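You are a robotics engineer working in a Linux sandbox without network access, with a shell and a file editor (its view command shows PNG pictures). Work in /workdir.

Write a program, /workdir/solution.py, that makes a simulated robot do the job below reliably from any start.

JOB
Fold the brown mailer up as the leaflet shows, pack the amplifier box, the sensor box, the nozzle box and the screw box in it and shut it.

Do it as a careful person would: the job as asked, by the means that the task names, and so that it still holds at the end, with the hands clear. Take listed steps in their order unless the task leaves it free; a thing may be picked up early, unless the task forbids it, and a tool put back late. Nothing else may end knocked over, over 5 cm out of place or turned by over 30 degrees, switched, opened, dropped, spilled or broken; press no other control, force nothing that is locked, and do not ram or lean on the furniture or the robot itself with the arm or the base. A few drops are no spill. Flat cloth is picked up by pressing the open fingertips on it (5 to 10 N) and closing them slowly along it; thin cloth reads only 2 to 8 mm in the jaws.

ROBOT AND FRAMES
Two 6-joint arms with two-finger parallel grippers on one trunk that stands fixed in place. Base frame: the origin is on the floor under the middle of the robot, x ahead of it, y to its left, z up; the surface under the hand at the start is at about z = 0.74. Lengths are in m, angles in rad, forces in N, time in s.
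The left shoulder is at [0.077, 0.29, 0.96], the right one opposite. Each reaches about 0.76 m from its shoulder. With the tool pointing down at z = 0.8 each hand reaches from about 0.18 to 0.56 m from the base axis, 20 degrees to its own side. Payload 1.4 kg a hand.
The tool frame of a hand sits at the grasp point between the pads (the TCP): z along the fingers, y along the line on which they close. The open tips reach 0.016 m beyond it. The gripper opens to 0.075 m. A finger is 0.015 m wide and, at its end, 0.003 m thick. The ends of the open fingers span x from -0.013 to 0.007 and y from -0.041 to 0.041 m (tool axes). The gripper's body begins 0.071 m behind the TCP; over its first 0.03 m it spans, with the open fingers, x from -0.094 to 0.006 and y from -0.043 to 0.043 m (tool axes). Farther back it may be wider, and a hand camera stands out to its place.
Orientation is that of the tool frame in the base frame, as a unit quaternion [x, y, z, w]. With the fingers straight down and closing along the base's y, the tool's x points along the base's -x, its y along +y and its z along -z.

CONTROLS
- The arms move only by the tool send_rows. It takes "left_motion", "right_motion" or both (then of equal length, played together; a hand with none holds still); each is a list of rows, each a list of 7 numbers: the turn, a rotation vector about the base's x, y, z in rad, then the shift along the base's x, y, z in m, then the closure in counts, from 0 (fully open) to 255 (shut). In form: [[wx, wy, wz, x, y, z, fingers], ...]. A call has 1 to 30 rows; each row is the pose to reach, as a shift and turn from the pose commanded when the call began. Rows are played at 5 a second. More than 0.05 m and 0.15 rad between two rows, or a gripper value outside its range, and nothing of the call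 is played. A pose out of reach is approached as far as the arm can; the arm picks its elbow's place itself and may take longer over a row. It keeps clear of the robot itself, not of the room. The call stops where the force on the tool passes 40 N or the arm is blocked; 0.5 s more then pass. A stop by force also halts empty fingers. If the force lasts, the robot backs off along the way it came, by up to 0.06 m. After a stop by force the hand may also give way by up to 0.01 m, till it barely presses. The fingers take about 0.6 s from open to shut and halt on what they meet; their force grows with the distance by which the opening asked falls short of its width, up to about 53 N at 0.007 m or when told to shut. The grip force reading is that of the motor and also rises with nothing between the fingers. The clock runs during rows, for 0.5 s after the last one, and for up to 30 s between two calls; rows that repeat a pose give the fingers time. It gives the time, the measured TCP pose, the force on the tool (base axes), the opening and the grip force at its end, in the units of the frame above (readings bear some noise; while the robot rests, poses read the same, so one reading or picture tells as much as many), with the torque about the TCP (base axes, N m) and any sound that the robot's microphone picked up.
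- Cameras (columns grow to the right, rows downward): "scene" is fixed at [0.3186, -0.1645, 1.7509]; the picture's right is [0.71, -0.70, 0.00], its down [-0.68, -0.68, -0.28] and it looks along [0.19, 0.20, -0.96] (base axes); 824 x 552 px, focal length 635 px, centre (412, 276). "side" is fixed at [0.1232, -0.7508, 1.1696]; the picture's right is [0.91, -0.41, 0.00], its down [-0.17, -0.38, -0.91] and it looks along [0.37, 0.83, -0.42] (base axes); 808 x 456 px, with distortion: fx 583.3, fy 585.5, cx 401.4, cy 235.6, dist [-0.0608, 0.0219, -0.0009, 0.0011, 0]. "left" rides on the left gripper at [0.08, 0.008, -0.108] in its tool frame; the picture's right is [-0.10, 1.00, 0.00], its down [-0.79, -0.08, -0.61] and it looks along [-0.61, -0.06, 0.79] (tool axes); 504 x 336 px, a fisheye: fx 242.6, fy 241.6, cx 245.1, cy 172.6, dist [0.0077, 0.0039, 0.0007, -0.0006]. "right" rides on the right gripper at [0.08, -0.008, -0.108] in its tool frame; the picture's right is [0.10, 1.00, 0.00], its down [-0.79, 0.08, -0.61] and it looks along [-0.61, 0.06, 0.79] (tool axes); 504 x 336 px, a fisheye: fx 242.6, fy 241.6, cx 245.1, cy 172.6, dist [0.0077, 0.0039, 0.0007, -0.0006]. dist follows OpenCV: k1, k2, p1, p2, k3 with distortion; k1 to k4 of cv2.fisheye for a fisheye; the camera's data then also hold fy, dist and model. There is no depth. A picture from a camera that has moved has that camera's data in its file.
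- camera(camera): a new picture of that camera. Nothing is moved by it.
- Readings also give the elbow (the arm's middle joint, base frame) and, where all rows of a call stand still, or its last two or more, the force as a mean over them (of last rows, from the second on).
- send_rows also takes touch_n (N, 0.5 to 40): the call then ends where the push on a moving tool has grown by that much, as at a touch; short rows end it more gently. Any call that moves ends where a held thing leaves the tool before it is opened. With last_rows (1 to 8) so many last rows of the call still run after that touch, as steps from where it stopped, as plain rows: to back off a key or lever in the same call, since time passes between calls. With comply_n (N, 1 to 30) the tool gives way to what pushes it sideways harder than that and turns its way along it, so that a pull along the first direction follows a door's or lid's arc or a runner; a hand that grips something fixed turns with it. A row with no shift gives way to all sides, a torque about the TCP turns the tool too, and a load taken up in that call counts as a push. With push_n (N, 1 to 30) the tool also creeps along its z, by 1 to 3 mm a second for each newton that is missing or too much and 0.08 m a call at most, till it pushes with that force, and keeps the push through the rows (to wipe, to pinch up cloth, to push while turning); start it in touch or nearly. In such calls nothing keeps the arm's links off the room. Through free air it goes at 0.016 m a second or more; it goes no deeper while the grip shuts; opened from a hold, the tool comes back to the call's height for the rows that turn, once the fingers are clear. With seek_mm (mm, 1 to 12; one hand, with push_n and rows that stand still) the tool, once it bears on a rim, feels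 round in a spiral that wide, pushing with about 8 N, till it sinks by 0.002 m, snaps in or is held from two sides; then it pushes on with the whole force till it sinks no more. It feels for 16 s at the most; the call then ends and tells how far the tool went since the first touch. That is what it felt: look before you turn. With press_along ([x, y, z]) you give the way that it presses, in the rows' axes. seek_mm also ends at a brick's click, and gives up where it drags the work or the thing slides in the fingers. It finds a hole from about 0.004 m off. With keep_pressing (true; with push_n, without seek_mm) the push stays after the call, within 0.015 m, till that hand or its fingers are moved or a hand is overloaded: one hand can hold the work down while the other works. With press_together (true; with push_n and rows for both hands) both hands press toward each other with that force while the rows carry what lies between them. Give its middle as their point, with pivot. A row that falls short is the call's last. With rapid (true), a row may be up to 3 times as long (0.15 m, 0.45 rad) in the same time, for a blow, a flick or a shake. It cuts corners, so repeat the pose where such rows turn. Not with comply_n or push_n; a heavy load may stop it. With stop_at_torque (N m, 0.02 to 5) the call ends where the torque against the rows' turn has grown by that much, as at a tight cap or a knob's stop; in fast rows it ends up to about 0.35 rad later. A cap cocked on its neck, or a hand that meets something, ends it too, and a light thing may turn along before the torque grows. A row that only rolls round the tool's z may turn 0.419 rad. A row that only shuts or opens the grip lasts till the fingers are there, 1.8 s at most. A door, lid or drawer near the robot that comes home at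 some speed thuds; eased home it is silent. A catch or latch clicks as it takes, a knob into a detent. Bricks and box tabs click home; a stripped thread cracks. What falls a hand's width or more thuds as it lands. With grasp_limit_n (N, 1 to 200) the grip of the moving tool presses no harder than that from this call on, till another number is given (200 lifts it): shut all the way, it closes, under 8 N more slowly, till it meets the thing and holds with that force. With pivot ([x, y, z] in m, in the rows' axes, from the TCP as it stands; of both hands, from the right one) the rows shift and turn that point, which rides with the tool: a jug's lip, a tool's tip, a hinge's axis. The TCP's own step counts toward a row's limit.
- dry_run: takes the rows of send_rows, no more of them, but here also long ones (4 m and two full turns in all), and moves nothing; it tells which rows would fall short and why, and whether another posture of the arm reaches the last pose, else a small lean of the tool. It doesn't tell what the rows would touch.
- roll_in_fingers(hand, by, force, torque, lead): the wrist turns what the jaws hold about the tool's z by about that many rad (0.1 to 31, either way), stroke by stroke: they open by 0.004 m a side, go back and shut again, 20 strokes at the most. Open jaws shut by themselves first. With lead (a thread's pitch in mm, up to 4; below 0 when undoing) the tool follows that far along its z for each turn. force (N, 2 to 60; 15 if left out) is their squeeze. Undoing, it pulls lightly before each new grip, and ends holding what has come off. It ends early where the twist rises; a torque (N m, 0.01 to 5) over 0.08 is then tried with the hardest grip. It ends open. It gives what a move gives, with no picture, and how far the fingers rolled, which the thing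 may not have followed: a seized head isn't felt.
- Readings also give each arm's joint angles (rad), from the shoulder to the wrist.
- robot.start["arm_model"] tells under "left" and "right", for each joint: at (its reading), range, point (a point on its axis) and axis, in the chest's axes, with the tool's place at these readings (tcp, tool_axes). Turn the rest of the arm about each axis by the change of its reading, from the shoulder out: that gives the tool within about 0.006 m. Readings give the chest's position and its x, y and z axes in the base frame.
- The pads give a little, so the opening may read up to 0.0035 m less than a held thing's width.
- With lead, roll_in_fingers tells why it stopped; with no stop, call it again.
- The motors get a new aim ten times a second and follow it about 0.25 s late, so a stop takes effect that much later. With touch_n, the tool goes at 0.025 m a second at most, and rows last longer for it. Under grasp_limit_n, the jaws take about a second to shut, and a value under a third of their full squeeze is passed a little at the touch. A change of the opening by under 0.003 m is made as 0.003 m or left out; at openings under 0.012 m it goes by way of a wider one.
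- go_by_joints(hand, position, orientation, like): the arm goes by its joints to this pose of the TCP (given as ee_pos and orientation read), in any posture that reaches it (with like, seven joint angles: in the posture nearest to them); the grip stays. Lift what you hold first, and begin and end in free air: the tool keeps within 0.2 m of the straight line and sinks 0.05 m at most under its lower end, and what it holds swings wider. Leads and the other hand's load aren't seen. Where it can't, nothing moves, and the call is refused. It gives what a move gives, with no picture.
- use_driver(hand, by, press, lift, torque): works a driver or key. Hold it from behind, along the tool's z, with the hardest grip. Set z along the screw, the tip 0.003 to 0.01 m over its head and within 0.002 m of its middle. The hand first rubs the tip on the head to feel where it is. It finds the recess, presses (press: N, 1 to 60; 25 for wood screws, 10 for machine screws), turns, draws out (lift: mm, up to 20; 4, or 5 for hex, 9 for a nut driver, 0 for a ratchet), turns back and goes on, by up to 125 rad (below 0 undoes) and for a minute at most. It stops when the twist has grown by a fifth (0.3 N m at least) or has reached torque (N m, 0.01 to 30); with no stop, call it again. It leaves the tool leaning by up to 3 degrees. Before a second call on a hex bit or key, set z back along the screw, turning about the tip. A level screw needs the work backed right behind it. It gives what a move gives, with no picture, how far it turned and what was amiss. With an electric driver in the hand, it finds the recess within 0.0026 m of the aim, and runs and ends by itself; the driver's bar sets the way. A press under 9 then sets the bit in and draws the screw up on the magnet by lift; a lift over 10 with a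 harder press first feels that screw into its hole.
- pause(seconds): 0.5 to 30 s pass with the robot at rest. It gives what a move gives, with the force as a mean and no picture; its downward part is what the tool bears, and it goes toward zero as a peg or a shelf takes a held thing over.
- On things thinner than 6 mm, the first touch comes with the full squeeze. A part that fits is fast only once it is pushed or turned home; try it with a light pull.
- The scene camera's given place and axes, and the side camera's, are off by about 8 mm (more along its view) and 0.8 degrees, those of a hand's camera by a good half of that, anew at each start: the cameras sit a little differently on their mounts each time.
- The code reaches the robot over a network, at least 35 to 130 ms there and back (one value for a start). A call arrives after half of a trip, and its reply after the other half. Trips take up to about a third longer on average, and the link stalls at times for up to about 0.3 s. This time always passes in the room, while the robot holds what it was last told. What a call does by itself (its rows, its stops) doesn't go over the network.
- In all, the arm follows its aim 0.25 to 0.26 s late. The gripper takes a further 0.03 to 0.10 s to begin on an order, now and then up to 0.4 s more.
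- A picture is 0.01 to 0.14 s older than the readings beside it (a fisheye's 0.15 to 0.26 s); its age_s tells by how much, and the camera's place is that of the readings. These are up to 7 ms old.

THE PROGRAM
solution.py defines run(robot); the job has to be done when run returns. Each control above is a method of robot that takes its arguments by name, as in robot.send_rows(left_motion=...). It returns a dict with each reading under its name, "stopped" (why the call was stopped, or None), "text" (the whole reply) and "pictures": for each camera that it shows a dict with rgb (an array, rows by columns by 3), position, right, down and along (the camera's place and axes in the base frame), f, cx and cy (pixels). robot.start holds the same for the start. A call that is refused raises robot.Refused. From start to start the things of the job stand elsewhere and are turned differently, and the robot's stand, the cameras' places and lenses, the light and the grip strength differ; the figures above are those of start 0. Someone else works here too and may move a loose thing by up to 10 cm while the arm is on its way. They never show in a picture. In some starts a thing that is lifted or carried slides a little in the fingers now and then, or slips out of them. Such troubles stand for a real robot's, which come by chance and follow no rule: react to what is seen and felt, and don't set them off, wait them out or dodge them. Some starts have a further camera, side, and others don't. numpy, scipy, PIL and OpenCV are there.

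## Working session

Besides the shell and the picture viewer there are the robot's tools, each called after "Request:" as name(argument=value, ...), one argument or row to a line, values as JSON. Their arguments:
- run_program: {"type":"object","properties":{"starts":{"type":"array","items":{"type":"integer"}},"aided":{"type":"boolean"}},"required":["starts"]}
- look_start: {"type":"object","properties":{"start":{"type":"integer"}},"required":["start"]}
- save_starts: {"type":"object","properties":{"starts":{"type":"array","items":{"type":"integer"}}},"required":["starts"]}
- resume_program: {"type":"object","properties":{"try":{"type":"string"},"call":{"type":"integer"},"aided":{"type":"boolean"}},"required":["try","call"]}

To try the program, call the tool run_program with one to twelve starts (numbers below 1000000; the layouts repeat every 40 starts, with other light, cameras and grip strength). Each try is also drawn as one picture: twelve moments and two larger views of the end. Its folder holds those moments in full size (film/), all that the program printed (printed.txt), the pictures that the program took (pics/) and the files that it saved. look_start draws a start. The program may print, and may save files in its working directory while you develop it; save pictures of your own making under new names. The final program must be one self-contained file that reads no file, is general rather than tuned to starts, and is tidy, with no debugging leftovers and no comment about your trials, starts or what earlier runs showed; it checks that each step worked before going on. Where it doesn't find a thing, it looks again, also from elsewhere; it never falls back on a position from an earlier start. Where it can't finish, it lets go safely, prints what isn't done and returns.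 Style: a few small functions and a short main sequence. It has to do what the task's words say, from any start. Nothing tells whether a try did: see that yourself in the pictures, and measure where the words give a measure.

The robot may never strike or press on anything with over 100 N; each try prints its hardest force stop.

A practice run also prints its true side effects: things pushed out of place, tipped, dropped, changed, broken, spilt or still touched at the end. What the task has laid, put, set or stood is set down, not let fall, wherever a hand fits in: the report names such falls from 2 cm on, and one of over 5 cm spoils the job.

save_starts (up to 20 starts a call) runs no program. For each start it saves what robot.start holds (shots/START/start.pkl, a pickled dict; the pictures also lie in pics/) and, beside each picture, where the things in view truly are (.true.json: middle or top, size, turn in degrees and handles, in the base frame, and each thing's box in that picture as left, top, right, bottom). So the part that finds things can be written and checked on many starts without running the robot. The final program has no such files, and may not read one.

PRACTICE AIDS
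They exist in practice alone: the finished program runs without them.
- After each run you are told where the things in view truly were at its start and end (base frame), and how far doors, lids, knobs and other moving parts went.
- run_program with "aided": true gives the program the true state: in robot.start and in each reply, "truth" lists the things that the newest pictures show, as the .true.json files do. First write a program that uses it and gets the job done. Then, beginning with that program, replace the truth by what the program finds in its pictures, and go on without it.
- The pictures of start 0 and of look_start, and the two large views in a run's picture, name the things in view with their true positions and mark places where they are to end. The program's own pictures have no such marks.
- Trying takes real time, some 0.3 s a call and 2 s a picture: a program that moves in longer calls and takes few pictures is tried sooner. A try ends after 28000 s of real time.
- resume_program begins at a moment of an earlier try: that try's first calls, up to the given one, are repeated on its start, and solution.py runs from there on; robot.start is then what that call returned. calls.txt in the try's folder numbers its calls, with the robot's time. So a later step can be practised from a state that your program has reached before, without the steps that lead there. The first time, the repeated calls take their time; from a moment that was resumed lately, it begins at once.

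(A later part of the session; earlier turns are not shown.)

Request:
run_program(
  starts=[0,2,4,7,9,10,11,12],
  aided=true,
)

```text
start 0: the program ran to its end; ended at 553 s after 249 calls; force stops 0; side effects: none; picture: runs/098_start0/film.png
truly, at the start (base frame, m): brown mailer middle [0.438, 0.002, 0.741], turned -85.0 degrees; amplifier box middle [0.579, 0.292, 0.749], turned 9.0 degrees; brown mailer inside top [0.442, 0.002, 0.743], turned -85.0 degrees; sensor box middle [0.473, 0.335, 0.749], turned 78.0 degrees; nozzle box middle [0.476, -0.351, 0.749], turned 4.0 degrees; screw box middle [0.606, -0.188, 0.749], turned -160.0 degrees; brown mailer left front ear middle [0.346, 0.107, 0.741], turned to -0.0 degrees (shut 90.0, open 0.0); brown mailer left wall top middle [0.423, 0.156, 0.741], turned to 0.0 degrees (shut 90.0, open 0.0); brown mailer left outer wall middle [0.426, 0.124, 0.741], turned to -0.0 degrees (shut 90.0, open 0.0); brown mailer left inner wall middle [0.42, 0.187, 0.741], turned to 0.0 degrees (shut 90.0, open 0.0); brown mailer right front ear middle [0.367, -0.119, 0.741], turned to -0.0 degrees (shut 90.0, open 0.0); brown mailer front wall middle [0.355, -0.006, 0.741], turned to 0.0 degrees (shut 90.0, open 0.0); brown mailer right outer wall middle [0.449, -0.12, 0.741], turned to -0.0 degrees (shut 90.0, open 0.0); brown mailer right wall top middle [0.452, -0.153, 0.741], turned to 0.0 degrees (shut 90.0, open 0.0); brown mailer right inner wall middle [0.455, -0.184, 0.741], turned to 0.0 degrees (shut 90.0, open 0.0); brown mailer left back ear middle [0.508, 0.122, 0.741], turned to 0.0 degrees (shut 90.0, open 0.0)
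truly, at the end (base frame, m): brown mailer middle [0.445, 0.044, 0.741], turned 4.0 degrees; amplifier box middle [0.58, 0.262, 0.749], turned 17.0 degrees; brown mailer inside top [0.444, 0.048, 0.743], turned 4.0 degrees; sensor box middle [0.504, 0.364, 0.749], turned 90.0 degrees; nozzle box middle [0.503, -0.369, 0.749], turned 0.0 degrees; screw box middle [0.599, -0.348, 0.749], turned -141.0 degrees; spare lead plug middle [0.103, 0.816, 0.816], turned 0.0 degrees; spare lead coupler middle [0.228, 0.816, 0.807], turned 0.0 degrees; spare lead coupler middle [0.288, 0.798, 0.807], turned 0.0 degrees
truly, parts that move: brown mailer left front ear turns from 90 (shut) to 0 (open) degrees: -0 at the start, -0 to 0.4 on the way, 0.3 at the end; brown mailer left wall top turns from 90 (shut) to 0 (open) degrees: 0 at the start, -0.1 to 0 on the way, -0.1 at the end; brown mailer left outer wall turns from 90 (shut) to 0 (open) degrees: -0 at the start, -0 to 0.4 on the way, 0.1 at the end; brown mailer left inner wall turns from 90 (shut) to 0 (open) degrees: 0 at the start, 0 to 0 on the way, -0 at the end; brown mailer right front ear turns from 90 (shut) to 0 (open) degrees: -0 at the start, -0 to 0.2 on the way, 0.2 at the end; brown mailer front wall turns from 90 (shut) to 0 (open) degrees: 0 at the start, 0 to 2.8 on the way, 0.5 at the end; brown mailer right outer wall turns from 90 (shut) to 0 (open) degrees: -0 at the start, -0 to 0.3 on the way, 0 at the end; brown mailer right wall top turns from 90 (shut) to 0 (open) degrees: 0 at the start, 0 to 0.3 on the way, 0.2 at the end
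FAILED 3 Failed('it does not stay folded')
real 1188 troubles ["fold_front: OutOfReach('a pose is out of reach')", "fold_front: OutOfReach('a pose is out of reach')", "fold_front: OutOfReach('a pose is out of reach')", "fold_front: OutOfReach('a pose is out of reach')"]

start 2: the program ran to its end; ended at 1353 s after 501 calls; force stops 2, the hardest at 44 N; side effects: none; picture: runs/098_start2/film.png
truly, at the start (base frame, m): brown mailer middle [0.478, -0.105, 0.741], turned -112.0 degrees; amplifier box middle [0.376, 0.179, 0.749], turned -30.0 degrees; brown mailer inside top [0.482, -0.106, 0.743], turned -112.0 degrees; sensor box middle [0.502, 0.184, 0.749], turned -179.0 degrees; nozzle box middle [0.515, -0.444, 0.749], turned 46.0 degrees; screw box middle [0.642, -0.398, 0.749], turned -166.0 degrees; brown mailer right inner wall middle [0.407, -0.277, 0.741], turned to 0.0 degrees (shut 90.0, open 0.0); brown mailer right front ear middle [0.36, -0.179, 0.741], turned to -0.0 degrees (shut 90.0, open 0.0); brown mailer right wall top middle [0.419, -0.248, 0.741], turned to 0.0 degrees (shut 90.0, open 0.0); brown mailer left front ear middle [0.446, 0.031, 0.741], turned to -0.0 degrees (shut 90.0, open 0.0); brown mailer right outer wall middle [0.432, -0.218, 0.741], turned to -0.0 degrees (shut 90.0, open 0.0); brown mailer front wall middle [0.402, -0.073, 0.741], turned to 0.0 degrees (shut 90.0, open 0.0); brown mailer right back ear middle [0.51, -0.241, 0.741], turned to 0.0 degrees (shut 90.0, open 0.0); brown mailer left outer wall middle [0.525, 0.008, 0.741], turned to -0.0 degrees (shut 90.0, open 0.0); brown mailer left wall top middle [0.538, 0.038, 0.741], turned to 0.0 degrees (shut 90.0, open 0.0); brown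 mailer left inner wall middle [0.55, 0.068, 0.741], turned to 0.0 degrees (shut 90.0, open 0.0)
truly, at the end (base frame, m): brown mailer middle [0.425, -0.015, 0.741], turned -101.0 degrees; amplifier box middle [0.44, 0.039, 0.752], turned -12.0 degrees; brown mailer inside top [0.429, -0.016, 0.743], turned -101.0 degrees; sensor box middle [0.454, -0.022, 0.752], turned -103.0 degrees; nozzle box middle [0.42, -0.068, 0.752], turned -8.0 degrees; screw box middle [0.407, -0.018, 0.752], turned -101.0 degrees; spare lead coupler middle [0.288, 0.698, 0.807], turned 0.0 degrees
truly, parts that move: brown mailer right inner wall turns from 90 (shut) to 0 (open) degrees: 0 at the start, 0 to 124.5 on the way, 91.4 at the end; brown mailer right front ear turns from 90 (shut) to 0 (open) degrees: -0 at the start, -77.8 to 151.4 on the way, 89.5 at the end; brown mailer right wall top turns from 90 (shut) to 0 (open) degrees: 0 at the start, 0 to 89 on the way, 87.9 at the end; brown mailer left front ear turns from 90 (shut) to 0 (open) degrees: -0 at the start, -77.8 to 158.1 on the way, 89.5 at the end; brown mailer right outer wall turns from 90 (shut) to 0 (open) degrees: -0 at the start, -0 to 90.6 on the way, 89.5 at the end; brown mailer front wall turns from 90 (shut) to 0 (open) degrees: 0 at the start, -0.1 to 162.5 on the way, 90.9 at the end; brown mailer right back ear turns from 90 (shut) to 0 (open) degrees: 0 at the start, -78.8 to 145.1 on the way, 89.5 at the end; brown mailer left outer wall turns from 90 (shut) to 0 (open) degrees: -0 at the start, -0 to 90.4 on the way, 89.5 at the end
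FAILED 7 Failed('it does not stay folded')
real 2043 troubles ["roll_side: Failed('the tabs have not clicked in')", "roll_side: Stopped('stopped in row 4 (left hand): the force on the too", "roll_side: Failed('the tabs have not clicked in')", "fold_wing: Failed('the wing is not between the fingers')", "fold_wing: Failed('the wing is not between the fingers')", "fold_wing: Failed('the wing is not between the fingers')", "fold_wing: Failed('the wing is not between the fingers')"]

start 4: the program ran to its end; ended at 1432 s after 495 calls; force stops 2, the hardest at 40 N; side effects: none; picture: runs/098_start4/film.png
truly, at the start (base frame, m): brown mailer middle [0.409, 0.091, 0.741], turned -74.0 degrees; amplifier box middle [0.44, 0.39, 0.749], turned -56.0 degrees; brown mailer inside top [0.413, 0.092, 0.743], turned -74.0 degrees; sensor box middle [0.287, 0.252, 0.749], turned -76.0 degrees; nozzle box middle [0.383, -0.324, 0.749], turned -42.0 degrees; screw box middle [0.398, -0.254, 0.749], turned 8.0 degrees; brown mailer left outer wall middle [0.376, 0.209, 0.741], turned to -0.0 degrees (shut 90.0, open 0.0); brown mailer left wall top middle [0.367, 0.24, 0.741], turned to 0.0 degrees (shut 90.0, open 0.0); brown mailer left inner wall middle [0.359, 0.271, 0.741], turned to 0.0 degrees (shut 90.0, open 0.0); brown mailer right front ear middle [0.362, -0.041, 0.741], turned to -0.0 degrees (shut 90.0, open 0.0); brown mailer left front ear middle [0.3, 0.178, 0.741], turned to -0.0 degrees (shut 90.0, open 0.0); brown mailer left back ear middle [0.457, 0.223, 0.741], turned to 0.0 degrees (shut 90.0, open 0.0); brown mailer right wall top middle [0.451, -0.058, 0.741], turned to 0.0 degrees (shut 90.0, open 0.0); brown mailer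 right inner wall middle [0.46, -0.089, 0.741], turned to 0.0 degrees (shut 90.0, open 0.0); brown mailer right outer wall middle [0.443, -0.027, 0.741], turned to -0.0 degrees (shut 90.0, open 0.0); brown mailer front wall middle [0.33, 0.069, 0.741], turned to 0.0 degrees (shut 90.0, open 0.0)
truly, at the end (base frame, m): brown mailer middle [0.335, 0.0, 0.741], turned -81.0 degrees; spare lead coupler middle [0.238, 0.848, 0.807], turned 0.0 degrees; spare lead coupler middle [0.178, 0.866, 0.807], turned 0.0 degrees; spare lead plug middle [0.013, 0.848, 0.816], turned 0.0 degrees; spare lead plug middle [0.053, 0.866, 0.816], turned 0.0 degrees; blue t-shirt middle [0.478, -0.602, 0.73], its own corners (two of the hem, then the upper outer ends) [[0.555, -0.418, 0.722], [0.627, -0.493, 0.722], [0.454, -0.602, 0.733], [0.508, -0.618, 0.729]], the middle of its top edge [0.684, -0.715, 0.732], 29% lying open
truly, parts that move: brown mailer left outer wall turns from 90 (shut) to 0 (open) degrees: -0 at the start, -0 to 90.2 on the way, 89.5 at the end; brown mailer left wall top turns from 90 (shut) to 0 (open) degrees: 0 at the start, -0.1 to 95.3 on the way, 88.3 at the end; brown mailer left inner wall turns from 90 (shut) to 0 (open) degrees: 0 at the start, -0.1 to 110.1 on the way, 91 at the end; brown mailer right front ear turns from 90 (shut) to 0 (open) degrees: -0 at the start, -76.2 to 155.9 on the way, 89.5 at the end; brown mailer left front ear turns from 90 (shut) to 0 (open) degrees: -0 at the start, -76.2 to 152.8 on the way, 89.5 at the end; brown mailer left back ear turns from 90 (shut) to 0 (open) degrees: 0 at the start, -78.8 to 148 on the way, 89.5 at the end; brown mailer right wall top turns from 90 (shut) to 0 (open) degrees: 0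 at the start, 0 to 89.7 on the way, 87.5 at the end; brown mailer right inner wall turns from 90 (shut) to 0 (open) degrees: 0 at the start, 0 to 111.6 on the way, 91.6 at the end
END [495] SEE-left q0.99 [336.9  -3.1] 8.9 err [ 1.9 -3.1] -0.1 F=90/89 B=90/91 lid=90/91 flap=90/88 amp(8,57,12,-4,t0) sen(30,2,12,88,t0) noz(1,-56,12,2,t0) scr(-18,-4,12,-90,t0)
real 2111 troubles ["stroke: Stopped('stopped in row 22 (right hand): the force on the t", "roll_side: Failed('the tabs have not clicked in')"]

start 7: the program ran to its end; ended at 1079 s after 378 calls; force stops 0; side effects: none; picture: runs/098_start7/film.png
truly, at the start (base frame, m): brown mailer middle [0.446, -0.116, 0.741], turned 36.0 degrees; amplifier box middle [0.421, 0.236, 0.749], turned -22.0 degrees; brown mailer inside top [0.443, -0.113, 0.743], turned 36.0 degrees; sensor box middle [0.529, 0.197, 0.749], turned 61.0 degrees; nozzle box middle [0.491, -0.365, 0.749], turned 10.0 degrees; screw box middle [0.447, -0.46, 0.749], turned 72.0 degrees; brown mailer tuck flap middle [0.303, 0.08, 0.741], turned to -0.0 degrees (shut 90.0, open 0.0); brown mailer lid middle [0.349, 0.017, 0.741], turned to -0.0 degrees (shut 90.0, open 0.0); brown mailer right lid wing middle [0.432, 0.078, 0.741], turned to 0.0 degrees (shut 90.0, open 0.0); brown mailer left lid wing middle [0.265, -0.043, 0.741], turned to 0.0 degrees (shut 90.0, open 0.0); brown mailer back wall middle [0.397, -0.049, 0.741], turned to -0.0 degrees (shut 90.0, open 0.0); brown mailer left wall top middle [0.32, -0.207, 0.741], turned to -0.0 degrees (shut 90.0, open 0.0); brown mailer left inner wall middle [0.294, -0.226, 0.741], turned to -0.0 degrees (shut 90.0, open 0.0); brown mailer left outer wall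 middle [0.346, -0.188, 0.741], turned to -0.0 degrees (shut 90.0, open 0.0); brown mailer left back ear middle [0.306, -0.117, 0.741], turned to 0.0 degrees (shut 90.0, open 0.0); brown mailer right back ear middle [0.49, 0.016, 0.741], turned to 0.0 degrees (shut 90.0, open 0.0)
truly, at the end (base frame, m): spare lead plug middle [0.063, 0.698, 0.816], turned 0.0 degrees; spare lead plug middle [0.103, 0.716, 0.816], turned 0.0 degrees; spare lead coupler middle [0.228, 0.716, 0.807], turned 0.0 degrees; spare lead coupler middle [0.288, 0.698, 0.807], turned 0.0 degrees
truly, parts that move: brown mailer tuck flap turns from 90 (shut) to 0 (open) degrees: -0 at the start, -14.6 to 121.4 on the way, 88.1 at the end; brown mailer lid turns from 90 (shut) to 0 (open) degrees: -0 at the start, -48.1 to 91.5 on the way, 91.5 at the end; brown mailer right lid wing turns from 90 (shut) to 0 (open) degrees: 0 at the start, 0 to 172 on the way, 90.5 at the end; brown mailer left lid wing turns from 90 (shut) to 0 (open) degrees: 0 at the start, 0 to 172 on the way, 90 at the end; brown mailer back wall turns from 90 (shut) to 0 (open) degrees: -0 at the start, -0 to 162.5 on the way, 91.1 at the end; brown mailer left wall top turns from 90 (shut) to 0 (open) degrees: -0 at the start, -0.1 to 98.3 on the way, 87.2 at the end; brown mailer left inner wall turns from 90 (shut) to 0 (open) degrees: -0 at the start, -0 to 109.7 on the way, 92 at the end; brown mailer left outer wall turns from 90 (shut) to 0 (open) degrees: -0 at the start, -0 to 90 on the way, 89.5 at the end
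END [378] SEE-left q0.99 [411.3   5.3] 8.4 err [-0.7 -1.7] -0.6 F=90/89 B=90/91 lid=90/92 flap=90/88 amp(8,58,12,-5,t0) sen(31,5,12,89,t0) noz(5,-53,12,1,t0) scr(-16,-5,12,-90,t0)
real 1707 troubles ["move_box: Failed('the box has been moved')"]

start 9: the program ran to its end; ended at 1198 s after 399 calls; force stops 0; side effects: none; picture: runs/098_start9/film.png
truly, at the start (base frame, m): brown mailer middle [0.452, 0.032, 0.741], turned -122.0 degrees; amplifier box middle [0.361, 0.265, 0.749], turned 174.0 degrees; brown mailer inside top [0.456, 0.03, 0.743], turned -122.0 degrees; sensor box middle [0.575, 0.402, 0.749], turned 61.0 degrees; nozzle box middle [0.421, -0.225, 0.749], turned 111.0 degrees; screw box middle [0.538, -0.285, 0.749], turned 148.0 degrees; brown mailer front wall middle [0.382, 0.075, 0.741], turned to 0.0 degrees (shut 90.0, open 0.0); brown mailer left front ear middle [0.442, 0.171, 0.741], turned to -0.0 degrees (shut 90.0, open 0.0); brown mailer right front ear middle [0.323, -0.022, 0.741], turned to -0.0 degrees (shut 90.0, open 0.0); brown mailer left outer wall middle [0.516, 0.136, 0.741], turned to -0.0 degrees (shut 90.0, open 0.0); brown mailer right outer wall middle [0.388, -0.072, 0.741], turned to -0.0 degrees (shut 90.0, open 0.0); brown mailer left wall top middle [0.533, 0.164, 0.741], turned to 0.0 degrees (shut 90.0, open 0.0); brown mailer right wall top middle [0.371, -0.1, 0.741], turned to 0.0 degrees (shut 90.0, open 0.0); brown mailer left inner wall middle [0.55, 0.191, 0.741], turned to 0.0 degrees (shut 90.0, open 0.0); brown mailer back wall middle [0.523, -0.012, 0.741], turned to -0.0 degrees (shut 90.0, open 0.0); brown mailer right inner wall middle [0.354, -0.127, 0.741],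 turned to 0.0 degrees (shut 90.0, open 0.0)
truly, at the end (base frame, m): spare lead plug middle [0.063, 0.848, 0.816], turned 0.0 degrees; spare lead coupler middle [0.288, 0.848, 0.807], turned 0.0 degrees; spare lead plug middle [0.103, 0.866, 0.816], turned 0.0 degrees; spare lead coupler middle [0.228, 0.866, 0.807], turned 0.0 degrees
truly, parts that move: brown mailer front wall turns from 90 (shut) to 0 (open) degrees: 0 at the start, 0 to 161.2 on the way, 89.3 at the end; brown mailer left front ear turns from 90 (shut) to 0 (open) degrees: -0 at the start, -73.2 to 151.3 on the way, 89.5 at the end; brown mailer right front ear turns from 90 (shut) to 0 (open) degrees: -0 at the start, -73.2 to 153.5 on the way, 89.5 at the end; brown mailer left outer wall turns from 90 (shut) to 0 (open) degrees: -0 at the start, -0 to 90 on the way, 89.5 at the end; brown mailer right outer wall turns from 90 (shut) to 0 (open) degrees: -0 at the start, -0 to 90.4 on the way, 89.6 at the end; brown mailer left wall top turns from 90 (shut) to 0 (open) degrees: 0 at the start, -0.1 to 94.3 on the way, 86.5 at the end; brown mailer right wall top turns from 90 (shut) to 0 (open) degrees: 0 at the start, 0 to 84.7 on the way, 83.6 at the end; brown mailer left inner wall turns from 90 (shut) to 0 (open) degrees: 0 at the start, 0 to 109.9 on the way, 92.8 at the end
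END [399] SEE-left q0.99 [418.8 -11.2] 3.7 err [ 0.8 -3.2] -0.3 F=90/89 B=92/91 lid=90/91 flap=90/88 amp(6,57,12,-2,t0) sen(31,3,12,88,t0) noz(1,-53,12,3,t0) scr(-15,-4,12,89,t0)
real 1910 troubles ["move_box: Failed('the box has been moved')"]

start 10: the program ran to its end; ended at 1319 s after 452 calls; force stops 0; side effects: none; picture: runs/098_start10/film.png
truly, at the start (base frame, m): brown mailer middle [0.361, -0.035, 0.741], turned -114.0 degrees; amplifier box middle [0.331, 0.206, 0.749], turned -61.0 degrees; brown mailer inside top [0.365, -0.037, 0.743], turned -114.0 degrees; sensor box middle [0.438, 0.25, 0.749], turned 129.0 degrees; nozzle box middle [0.336, -0.388, 0.749], turned 138.0 degrees; screw box middle [0.666, -0.314, 0.749], turned -19.0 degrees; brown mailer left front ear middle [0.333, 0.102, 0.741], turned to -0.0 degrees (shut 90.0, open 0.0); brown mailer front wall middle [0.286, -0.001, 0.741], turned to 0.0 degrees (shut 90.0, open 0.0); brown mailer left outer wall middle [0.411, 0.076, 0.741], turned to -0.0 degrees (shut 90.0, open 0.0); brown mailer left wall top middle [0.425, 0.106, 0.741], turned to 0.0 degrees (shut 90.0, open 0.0); brown mailer left inner wall middle [0.438, 0.135, 0.741], turned to 0.0 degrees (shut 90.0, open 0.0); brown mailer right inner wall middle [0.285, -0.205, 0.741], turned to 0.0 degrees (shut 90.0, open 0.0); brown mailer right back ear middle [0.389, -0.172, 0.741], turned to 0.0 degrees (shut 90.0, open 0.0); brown mailer right wall top middle [0.298, -0.176, 0.741], turned to 0.0 degrees (shut 90.0, open 0.0); brown mailer left back ear middle [0.482, 0.035, 0.741], turned to 0.0 degrees (shut 90.0, open 0.0); brown mailer right outer wall middle [0.311, -0.147,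 0.741], turned to -0.0 degrees (shut 90.0, open 0.0)
truly, at the end (base frame, m): spare lead coupler middle [0.238, 0.798, 0.807], turned 0.0 degrees; spare lead plug middle [0.013, 0.798, 0.816], turned 0.0 degrees; blue t-shirt middle [0.478, -0.652, 0.73], its own corners (two of the hem, then the upper outer ends) [[0.555, -0.468, 0.722], [0.627, -0.543, 0.722], [0.454, -0.652, 0.733], [0.508, -0.668, 0.729]], the middle of its top edge [0.684, -0.765, 0.732], 29% lying open; brown mailer left wall top middle [0.285, 0.102, 0.8], turned to 84.9 degrees (shut 90.0, open 0.0)
truly, parts that move: brown mailer left front ear turns from 90 (shut) to 0 (open) degrees: -0 at the start, -75.5 to 154.3 on the way, 89.5 at the end; brown mailer front wall turns from 90 (shut) to 0 (open) degrees: 0 at the start, -0.1 to 161.8 on the way, 89.4 at the end; brown mailer left outer wall turns from 90 (shut) to 0 (open) degrees: -0 at the start, -0.1 to 90 on the way, 89.5 at the end; brown mailer left wall top turns from 90 (shut) to 0 (open) degrees: 0 at the start, -0.2 to 95.4 on the way, 84.9 at the end; brown mailer left inner wall turns from 90 (shut) to 0 (open) degrees: 0 at the start, 0 to 110 on the way, 94.3 at the end; brown mailer right inner wall turns from 90 (shut) to 0 (open) degrees: 0 at the start, 0 to 111.9 on the way, 94.5 at the end; brown mailer right back ear turns from 90 (shut) to 0 (open) degrees: 0 at the start, -78 to 147 on the way, 89.5 at the end; brown mailer right wall top turns from 90 (shut) to 0 (open) degrees: 0 at the start, 0 to 89 on the way, 84.7 at the end
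END [452] SEE-left q1.00 [282.4  11.3] -0.7 err [-2.6 -0.7] -0.7 F=90/89 B=90/91 lid=90/92 flap=90/88 amp(4,60,12,-4,t0) sen(28,7,12,88,t0) noz(9,-55,12,4,t0) scr(-20,-4,12,-89,t0)
real 2020 troubles []

start 11: the program ran to its end; ended at 532 s after 235 calls; force stops 0; side effects: none; picture: runs/098_start11/film.png
truly, at the start (base frame, m): brown mailer middle [0.445, -0.083, 0.741], turned -81.0 degrees; amplifier box middle [0.566, 0.187, 0.749], turned -25.0 degrees; brown mailer inside top [0.449, -0.083, 0.743], turned -81.0 degrees; sensor box middle [0.358, 0.18, 0.749], turned 18.0 degrees; nozzle box middle [0.602, -0.252, 0.749], turned -125.0 degrees; screw box middle [0.509, -0.401, 0.749], turned -96.0 degrees; brown mailer right front ear middle [0.383, -0.209, 0.741], turned to -0.0 degrees (shut 90.0, open 0.0); brown mailer left front ear middle [0.346, 0.015, 0.741], turned to -0.0 degrees (shut 90.0, open 0.0); brown mailer left inner wall middle [0.414, 0.101, 0.741], turned to 0.0 degrees (shut 90.0, open 0.0); brown mailer left wall top middle [0.419, 0.069, 0.741], turned to 0.0 degrees (shut 90.0, open 0.0); brown mailer left outer wall middle [0.425, 0.037, 0.741], turned to -0.0 degrees (shut 90.0, open 0.0); brown mailer front wall middle [0.363, -0.097, 0.741], turned to 0.0 degrees (shut 90.0, open 0.0); brown mailer right outer wall middle [0.465, -0.204, 0.741], turned to -0.0 degrees (shut 90.0, open 0.0); brown mailer right wall top middle [0.47, -0.236, 0.741], turned to 0.0 degrees (shut 90.0, open 0.0); brown mailer right inner wall middle [0.476, -0.267, 0.741], turned to 0.0 degrees (shut 90.0, open 0.0); brown mailer left back ear middle [0.507, 0.042, 0.741], turned to 0.0 degrees (shut 90.0, open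 0.0)
truly, at the end (base frame, m): brown mailer middle [0.439, -0.04, 0.741], turned 1.0 degrees; amplifier box middle [0.596, 0.244, 0.749], turned 0.0 degrees; brown mailer inside top [0.439, -0.036, 0.743], turned 1.0 degrees; sensor box middle [0.515, 0.223, 0.749], turned 90.0 degrees; nozzle box middle [0.634, -0.29, 0.749], turned 180.0 degrees; screw box middle [0.509, -0.401, 0.749], turned -96.0 degrees; spare lead plug middle [0.063, 0.698, 0.816], turned 0.0 degrees; spare lead plug middle [0.103, 0.716, 0.816], turned 0.0 degrees; spare lead coupler middle [0.228, 0.716, 0.807], turned 0.0 degrees; spare lead coupler middle [0.288, 0.698, 0.807], turned 0.0 degrees
truly, parts that move: brown mailer right front ear turns from 90 (shut) to 0 (open) degrees: -0 at the start, -0 to 0.4 on the way, 0.3 at the end; brown mailer left front ear turns from 90 (shut) to 0 (open) degrees: -0 at the start, -0 to 0.3 on the way, 0.3 at the end; brown mailer left inner wall turns from 90 (shut) to 0 (open) degrees: 0 at the start, 0 to 0 on the way, -0 at the end; brown mailer left wall top turns from 90 (shut) to 0 (open) degrees: 0 at the start, -0.1 to 0 on the way, -0.1 at the end; brown mailer left outer wall turns from 90 (shut) to 0 (open) degrees: -0 at the start, -0 to 0.3 on the way, 0.1 at the end; brown mailer front wall turns from 90 (shut) to 0 (open) degrees: 0 at the start, 0 to 76.1 on the way, 39.3 at the end; brown mailer right outer wall turns from 90 (shut) to 0 (open) degrees: -0 at the start, -0 to 0.4 on the way, 0.1 at the end; brown mailer right wall top turns from 90 (shut) to 0 (open) degrees: 0 at the start, 0 to 0.4 on the way, 0.2 at the end
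FAILED 3 Failed('it does not stay folded')
real 1123 troubles ["fold_front: OutOfReach('a pose is out of reach')", "fold_front: OutOfReach('a pose is out of reach')", "fold_front: OutOfReach('a pose is out of reach')", "fold_front: OutOfReach('a pose is out of reach')"]

start 12: the program ran to its end; ended at 554 s after 244 calls; force stops 0; side effects: none; picture: runs/098_start12/film.png
truly, at the start (base frame, m): brown mailer middle [0.47, -0.081, 0.741], turned -91.0 degrees; amplifier box middle [0.67, 0.249, 0.749], turned 129.0 degrees; brown mailer inside top [0.474, -0.081, 0.743], turned -91.0 degrees; sensor box middle [0.545, 0.181, 0.749], turned 45.0 degrees; nozzle box middle [0.638, -0.267, 0.749], turned -49.0 degrees; screw box middle [0.495, -0.417, 0.749], turned -109.0 degrees; brown mailer right front ear middle [0.386, -0.193, 0.741], turned to -0.0 degrees (shut 90.0, open 0.0); brown mailer right inner wall middle [0.466, -0.268, 0.741], turned to 0.0 degrees (shut 90.0, open 0.0); brown mailer right wall top middle [0.466, -0.236, 0.741], turned to 0.0 degrees (shut 90.0, open 0.0); brown mailer right outer wall middle [0.467, -0.203, 0.741], turned to -0.0 degrees (shut 90.0, open 0.0); brown mailer front wall middle [0.387, -0.079, 0.741], turned to 0.0 degrees (shut 90.0, open 0.0); brown mailer right back ear middle [0.549, -0.196, 0.741], turned to 0.0 degrees (shut 90.0, open 0.0); spare lead coupler middle [0.288, 0.698, 0.807], turned 0.0 degrees; spare lead coupler middle [0.228, 0.716, 0.807], turned 0.0 degrees; brown mailer back wall middle [0.553, -0.083, 0.741], turned to -0.0 degrees (shut 90.0, open 0.0); brown mailer right lid wing middle [0.633, -0.188, 0.741], turned to 0.0 degrees (shut 90.0, open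 0.0)
truly, at the end (base frame, m): brown mailer middle [0.443, 0.034, 0.741], turned -180.0 degrees; amplifier box middle [0.637, 0.267, 0.749], turned -180.0 degrees; brown mailer inside top [0.443, 0.03, 0.743], turned -180.0 degrees; sensor box middle [0.641, 0.186, 0.749], turned 90.0 degrees; nozzle box middle [0.636, -0.311, 0.749], turned 0.0 degrees; screw box middle [0.495, -0.417, 0.749], turned -109.0 degrees; spare lead plug middle [0.063, 0.698, 0.816], turned 0.0 degrees; spare lead plug middle [0.103, 0.716, 0.816], turned 0.0 degrees; spare lead coupler middle [0.228, 0.716, 0.807], turned 0.0 degrees; spare lead coupler middle [0.288, 0.698, 0.807], turned 0.0 degrees
truly, parts that move: brown mailer right front ear turns from 90 (shut) to 0 (open) degrees: -0 at the start, -0 to 0.4 on the way, 0.3 at the end; brown mailer right inner wall turns from 90 (shut) to 0 (open) degrees: 0 at the start, 0 to 0 on the way, 0 at the end; brown mailer right wall top turns from 90 (shut) to 0 (open) degrees: 0 at the start, 0 to 0.5 on the way, 0.2 at the end; brown mailer right outer wall turns from 90 (shut) to 0 (open) degrees: -0 at the start, -0 to 0.2 on the way, 0.2 at the end; brown mailer front wall turns from 90 (shut) to 0 (open) degrees: 0 at the start, 0 to 91.5 on the way, 39.7 at the end; brown mailer right back ear turns from 90 (shut) to 0 (open) degrees: 0 at the start, -78.6 to 0.2 on the way, -45 at the end; brown mailer back wall turns from 90 (shut) to 0 (open) degrees: -0 at the start, -0 to 162.4 on the way, 90.7 at the end; brown mailer right lid wing turns from 90 (shut) to 0 (open) degrees: 0 at the start, 0 to 0.1 on the way, 0 at the end
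FAILED 3 Failed('it does not stay folded')
real 1165 troubles ["fold_front: Failed('the finger has slid down the front wall')", "fold_front: Failed('the finger has slid down the front wall')", "fold_front: Failed('the finger has slid down the front wall')", "fold_front: Failed('the finger has slid down the front wall')"]
```

```bash
cd /workdir; ls; ls runs | tail -12; cat lg.py; wc -l src/*
```

```text
cal.py
cal0.py
e1.py
ed.py
exp.py
geo.py
lg.py
lib.py
log8.pkl
mk.py
mont.py
pics
planviews.py
refit.py
runs
shots
side.py
sim.py
solution.py
src
src_ctx12
st1.py
st2.py
st3.py
start0
study.pkl
t.py
t2.py
t3.py
t4.py
t5.py
t6.py
t7.py
t8.py
t9.py
tables.pkl
undef.py
v
094_start6
095_start6
096_start6
097_start6
098_start0
098_start10
098_start11
098_start12
098_start2
098_start4
098_start7
098_start9
# usage: lg.py RUN start from_stage [to_stage]: condensed log
import sys,re
run,st,a=sys.argv[1:4]; b=sys.argv[4] if len(sys.argv)>4 else a; k=-1
for l in open(f'/workdir/runs/{run}_start{st}/log.txt'):
    if l.startswith('===='): k=int(l.split()[1])
    if int(a)<=k<=int(b) and not l.startswith(('checkpoint',)):
        l=re.sub(r' (?:[LR](?:fe|be|o)|F|B)=(?:8[89]|9[012])(?:/(?:8[89]|9[012]))?\??(?= |$)','',l.rstrip())
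        if k>=6 : l=re.sub(r' [LR][ti]=\S+','',l)
        if k>6: l=re.sub(r' (amp|sen|noz|scr)\(\S+','',l)
        print(re.sub(r' +',' ',l)[:210])
  114 src/a_math.py
  246 src/b_arm.py
  137 src/c_vision.py
  178 src/d_calib.py
  109 src/dev.py
   65 src/e_model.py
  230 src/f_look.py
  249 src/g_fold.py
  151 src/h_sides.py
  163 src/i_pack.py
  174 src/j_close.py
  155 src/k_main.py
 1971 total
```

```bash
cd /workdir; python3 lg.py 098 0 3 | cut -c1-260 | head -60
```

```text
==== 3 raise_front t 366 real 930
[174] lifted: F=1 Lbe=-45 Rbe=-45 B=84 lid=-26 flap=-4 Rw=1 | ([0.436, -0.028, 0.797], 90.0, 17)
[177] propped: F=1 Lbe=-45? Rbe=-45? B=94 lid=-25 flap=-4 Rw=1 | ([0.436, -0.02, 0.741], 91.0, 0)
[180] held: F=1 Lbe=-45 Rbe=-45? B=94 lid=-25 flap=-4? Rw=1? | ([0.436, -0.02, 0.741], 91.0, 0)
 left tip [-26.6 13.3 1.4] goal [-31.4 9.7 4. ] F [-1.6 -2.8 21.1] w 0.0 g 40.2 rot 1.1
 TXT 181 ['right hand out of reach, approached as far as the arm can: row 6 (row 6: the arm would meet the other arm; short by 0.008 m and 0.017 rad)']
 TXT 182 ['right hand out of reach, approached as far as the arm can: row 1 (row 1: the arm would meet the other arm; short by 0.019 m and 0.052 rad)']
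TROUBLE <function fold_front at 0x7f7c6f414e00> OutOfReach('a pose is out of reach')
[183] trouble: F=1 Lbe=-45 Rbe=-45? B=94 lid=-25 flap=-4? Rw=1? | ([0.436, -0.02, 0.741], 91.0, 0)
 left tip [-26.4 12.7 1.5] goal [-31.4 9.7 4. ] F [ 0.7 0.1 22.1] w 0.0 g 40.0 rot 1.1
[190] SEE q0.97 [436.8 -23.2] 91.4 err [ 0.8 -3.2] 0.4 B=94/94? lid=-24/-25? Lbe=-46/-45? Rbe=-24/-45?
[194] lifted: F=1 Lbe=-45 Rbe=-45 B=84 lid=-25 flap=-4 Rw=1 | ([0.438, -0.003, 0.798], 92.0, 17)
[197] propped: F=1 Lbe=-45? Rbe=-45? B=94 lid=-24 flap=-4 Rw=1 | ([0.44, 0.003, 0.745], 92.0, 3)
[200] held: Lbe=-45 Rbe=-45? B=94 lid=-24 flap=-4? Rw=1? | ([0.439, 0.005, 0.741], 92.0, 0)
 left tip [-25.4 18.3 1.8] goal [-31. 13.2 4. ] F [ 3. 2.1 20.3] w 0.0 g 39.0 rot 1.5
 TXT 201 ['right hand out of reach, approached as far as the arm can: row 6 (row 6: the arm would meet the other arm; short by 0.006 m and 0.0 rad)']
 TXT 202 ['right hand out of reach, approached as far as the arm can: row 1 (row 1: the arm would meet the other arm; short by 0.016 m and 0.052 rad)']
TROUBLE <function fold_front at 0x7f7c6f414e00> OutOfReach('a pose is out of reach')
[203] trouble: Lbe=-45 Rbe=-45? B=94 lid=-24 flap=-4? Rw=1? | ([0.439, 0.005, 0.741], 92.0, 0)
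 left tip [-25.4 17.9 1.9] goal [-31. 13.2 4. ] F [ 0.4 1.8 20.7] w 0.0 g 38.8 rot 1.4
[210] SEE q0.97 [439.5 2.2] 92.2 err [ 0.5 -2.8] 0.2 B=94/94? lid=-24/-24? Lbe=-46/-45? Rbe=-31/-45?
[214] lifted: Lbe=-45 Rbe=-45 B=84 lid=-25 flap=-4 Rw=1 | ([0.443, 0.024, 0.798], 93.0, 16)
[217] propped: Lbe=-45? Rbe=-45? B=94 lid=-24 flap=-4 Rw=1 | ([0.443, 0.031, 0.741], 93.0, 0)
[220] held: Lbe=-45 Rbe=-45? B=94 lid=-24 flap=-4? Rw=1? | ([0.442, 0.031, 0.741], 93.0, 0)
 left tip [-26. 18. 1.9] goal [-31.5 14.1 4. ] F [ 1. 0.8 21.6] w 0.0 g 38.6 rot 0.9
 TXT 221 ['right hand out of reach, approached as far as the arm can: row 7 (row 7: the arm would meet the other arm; short by 0.012 m and 0.035 rad)']
TROUBLE <function fold_front at 0x7f7c6f414e00> OutOfReach('a pose is out of reach')
[222] trouble: Lbe=-45 Rbe=-45? B=94 lid=-24 flap=-4? Rw=1? | ([0.442, 0.031, 0.741], 93.0, 0)
 left tip [-26.1 18.2 1.7] goal [-31.5 14.1 4. ] F [-0.9 0.4 22.1] w 0.0 g 38.0 rot 0.9
[229] SEE q0.98 [442.5 28.3] 93.5 err [-0.5 -2.7] 0.5 B=95/94? lid=-25/-24? Lfe=15/0? Lbe=-47/-45? Rbe=-44/-45?
[233] lifted: Lbe=-45 Rbe=-45 B=83 lid=-25 flap=-4 Rw=1 | ([0.446, 0.048, 0.8], 94.0, 16)
[236] propped: Lbe=-45? Rbe=-45? B=96 lid=-24 flap=-4 Rw=1 | ([0.444, 0.044, 0.741], 94.0, 0)
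[239] held: Lbe=-45 Rbe=-45? B=96 lid=-24 flap=-4? Rw=1? | ([0.445, 0.044, 0.741], 94.0, 0)
 left tip [-11.9 19.9 1.9] goal [-18.4 13.7 4. ] F [ 0.3 0.9 22.1] w 0.0 g 36.4 rot 1.5
 TXT 240 ['right hand out of reach, approached as far as the arm can: row 7 (row 7: the arm would meet the other arm; short by 0.01 m and 0.035 rad)']
 TXT 241 ['right hand out of reach, approached as far as the arm can: row 1 (row 1: the arm would meet the other arm; short by 0.022 m and 0.07 rad)']
TROUBLE <function fold_front at 0x7f7c6f414e00> OutOfReach('a pose is out of reach')
[242] trouble: Lbe=-45 Rbe=-45? B=96 lid=-24 flap=-4? Rw=1? | ([0.445, 0.044, 0.741], 94.0, 0)
 left tip [-11.5 20.2 1.4] goal [-18.4 13.7 4. ] F [-1.4 0.8 23.1] w 0.0 g 36.7 rot 1.5
[249] SEE q0.97 [444.9 41.3] 94.2 err [-0.1 -2.7] 0.2 B=98/96? lid=-26/-24? Lfe=12/0? Lbe=-49/-45? Rbe=-44/-45?
Traceback (most recent call last):
 File "solution.py", line 1984, in run
 m=steps[k](H,eye,m)
 File "solution.py", line 1788, in raise_front
 return work(hands, eye, mailer, fold_front, [], [WALLS_UP, BACK_UP | {"front": 40}, BACK_UP])
 File "solution.py", line 1741, in work
 raise Failed("it does not stay folded")
<run_path>.Failed: it does not stay folded
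```

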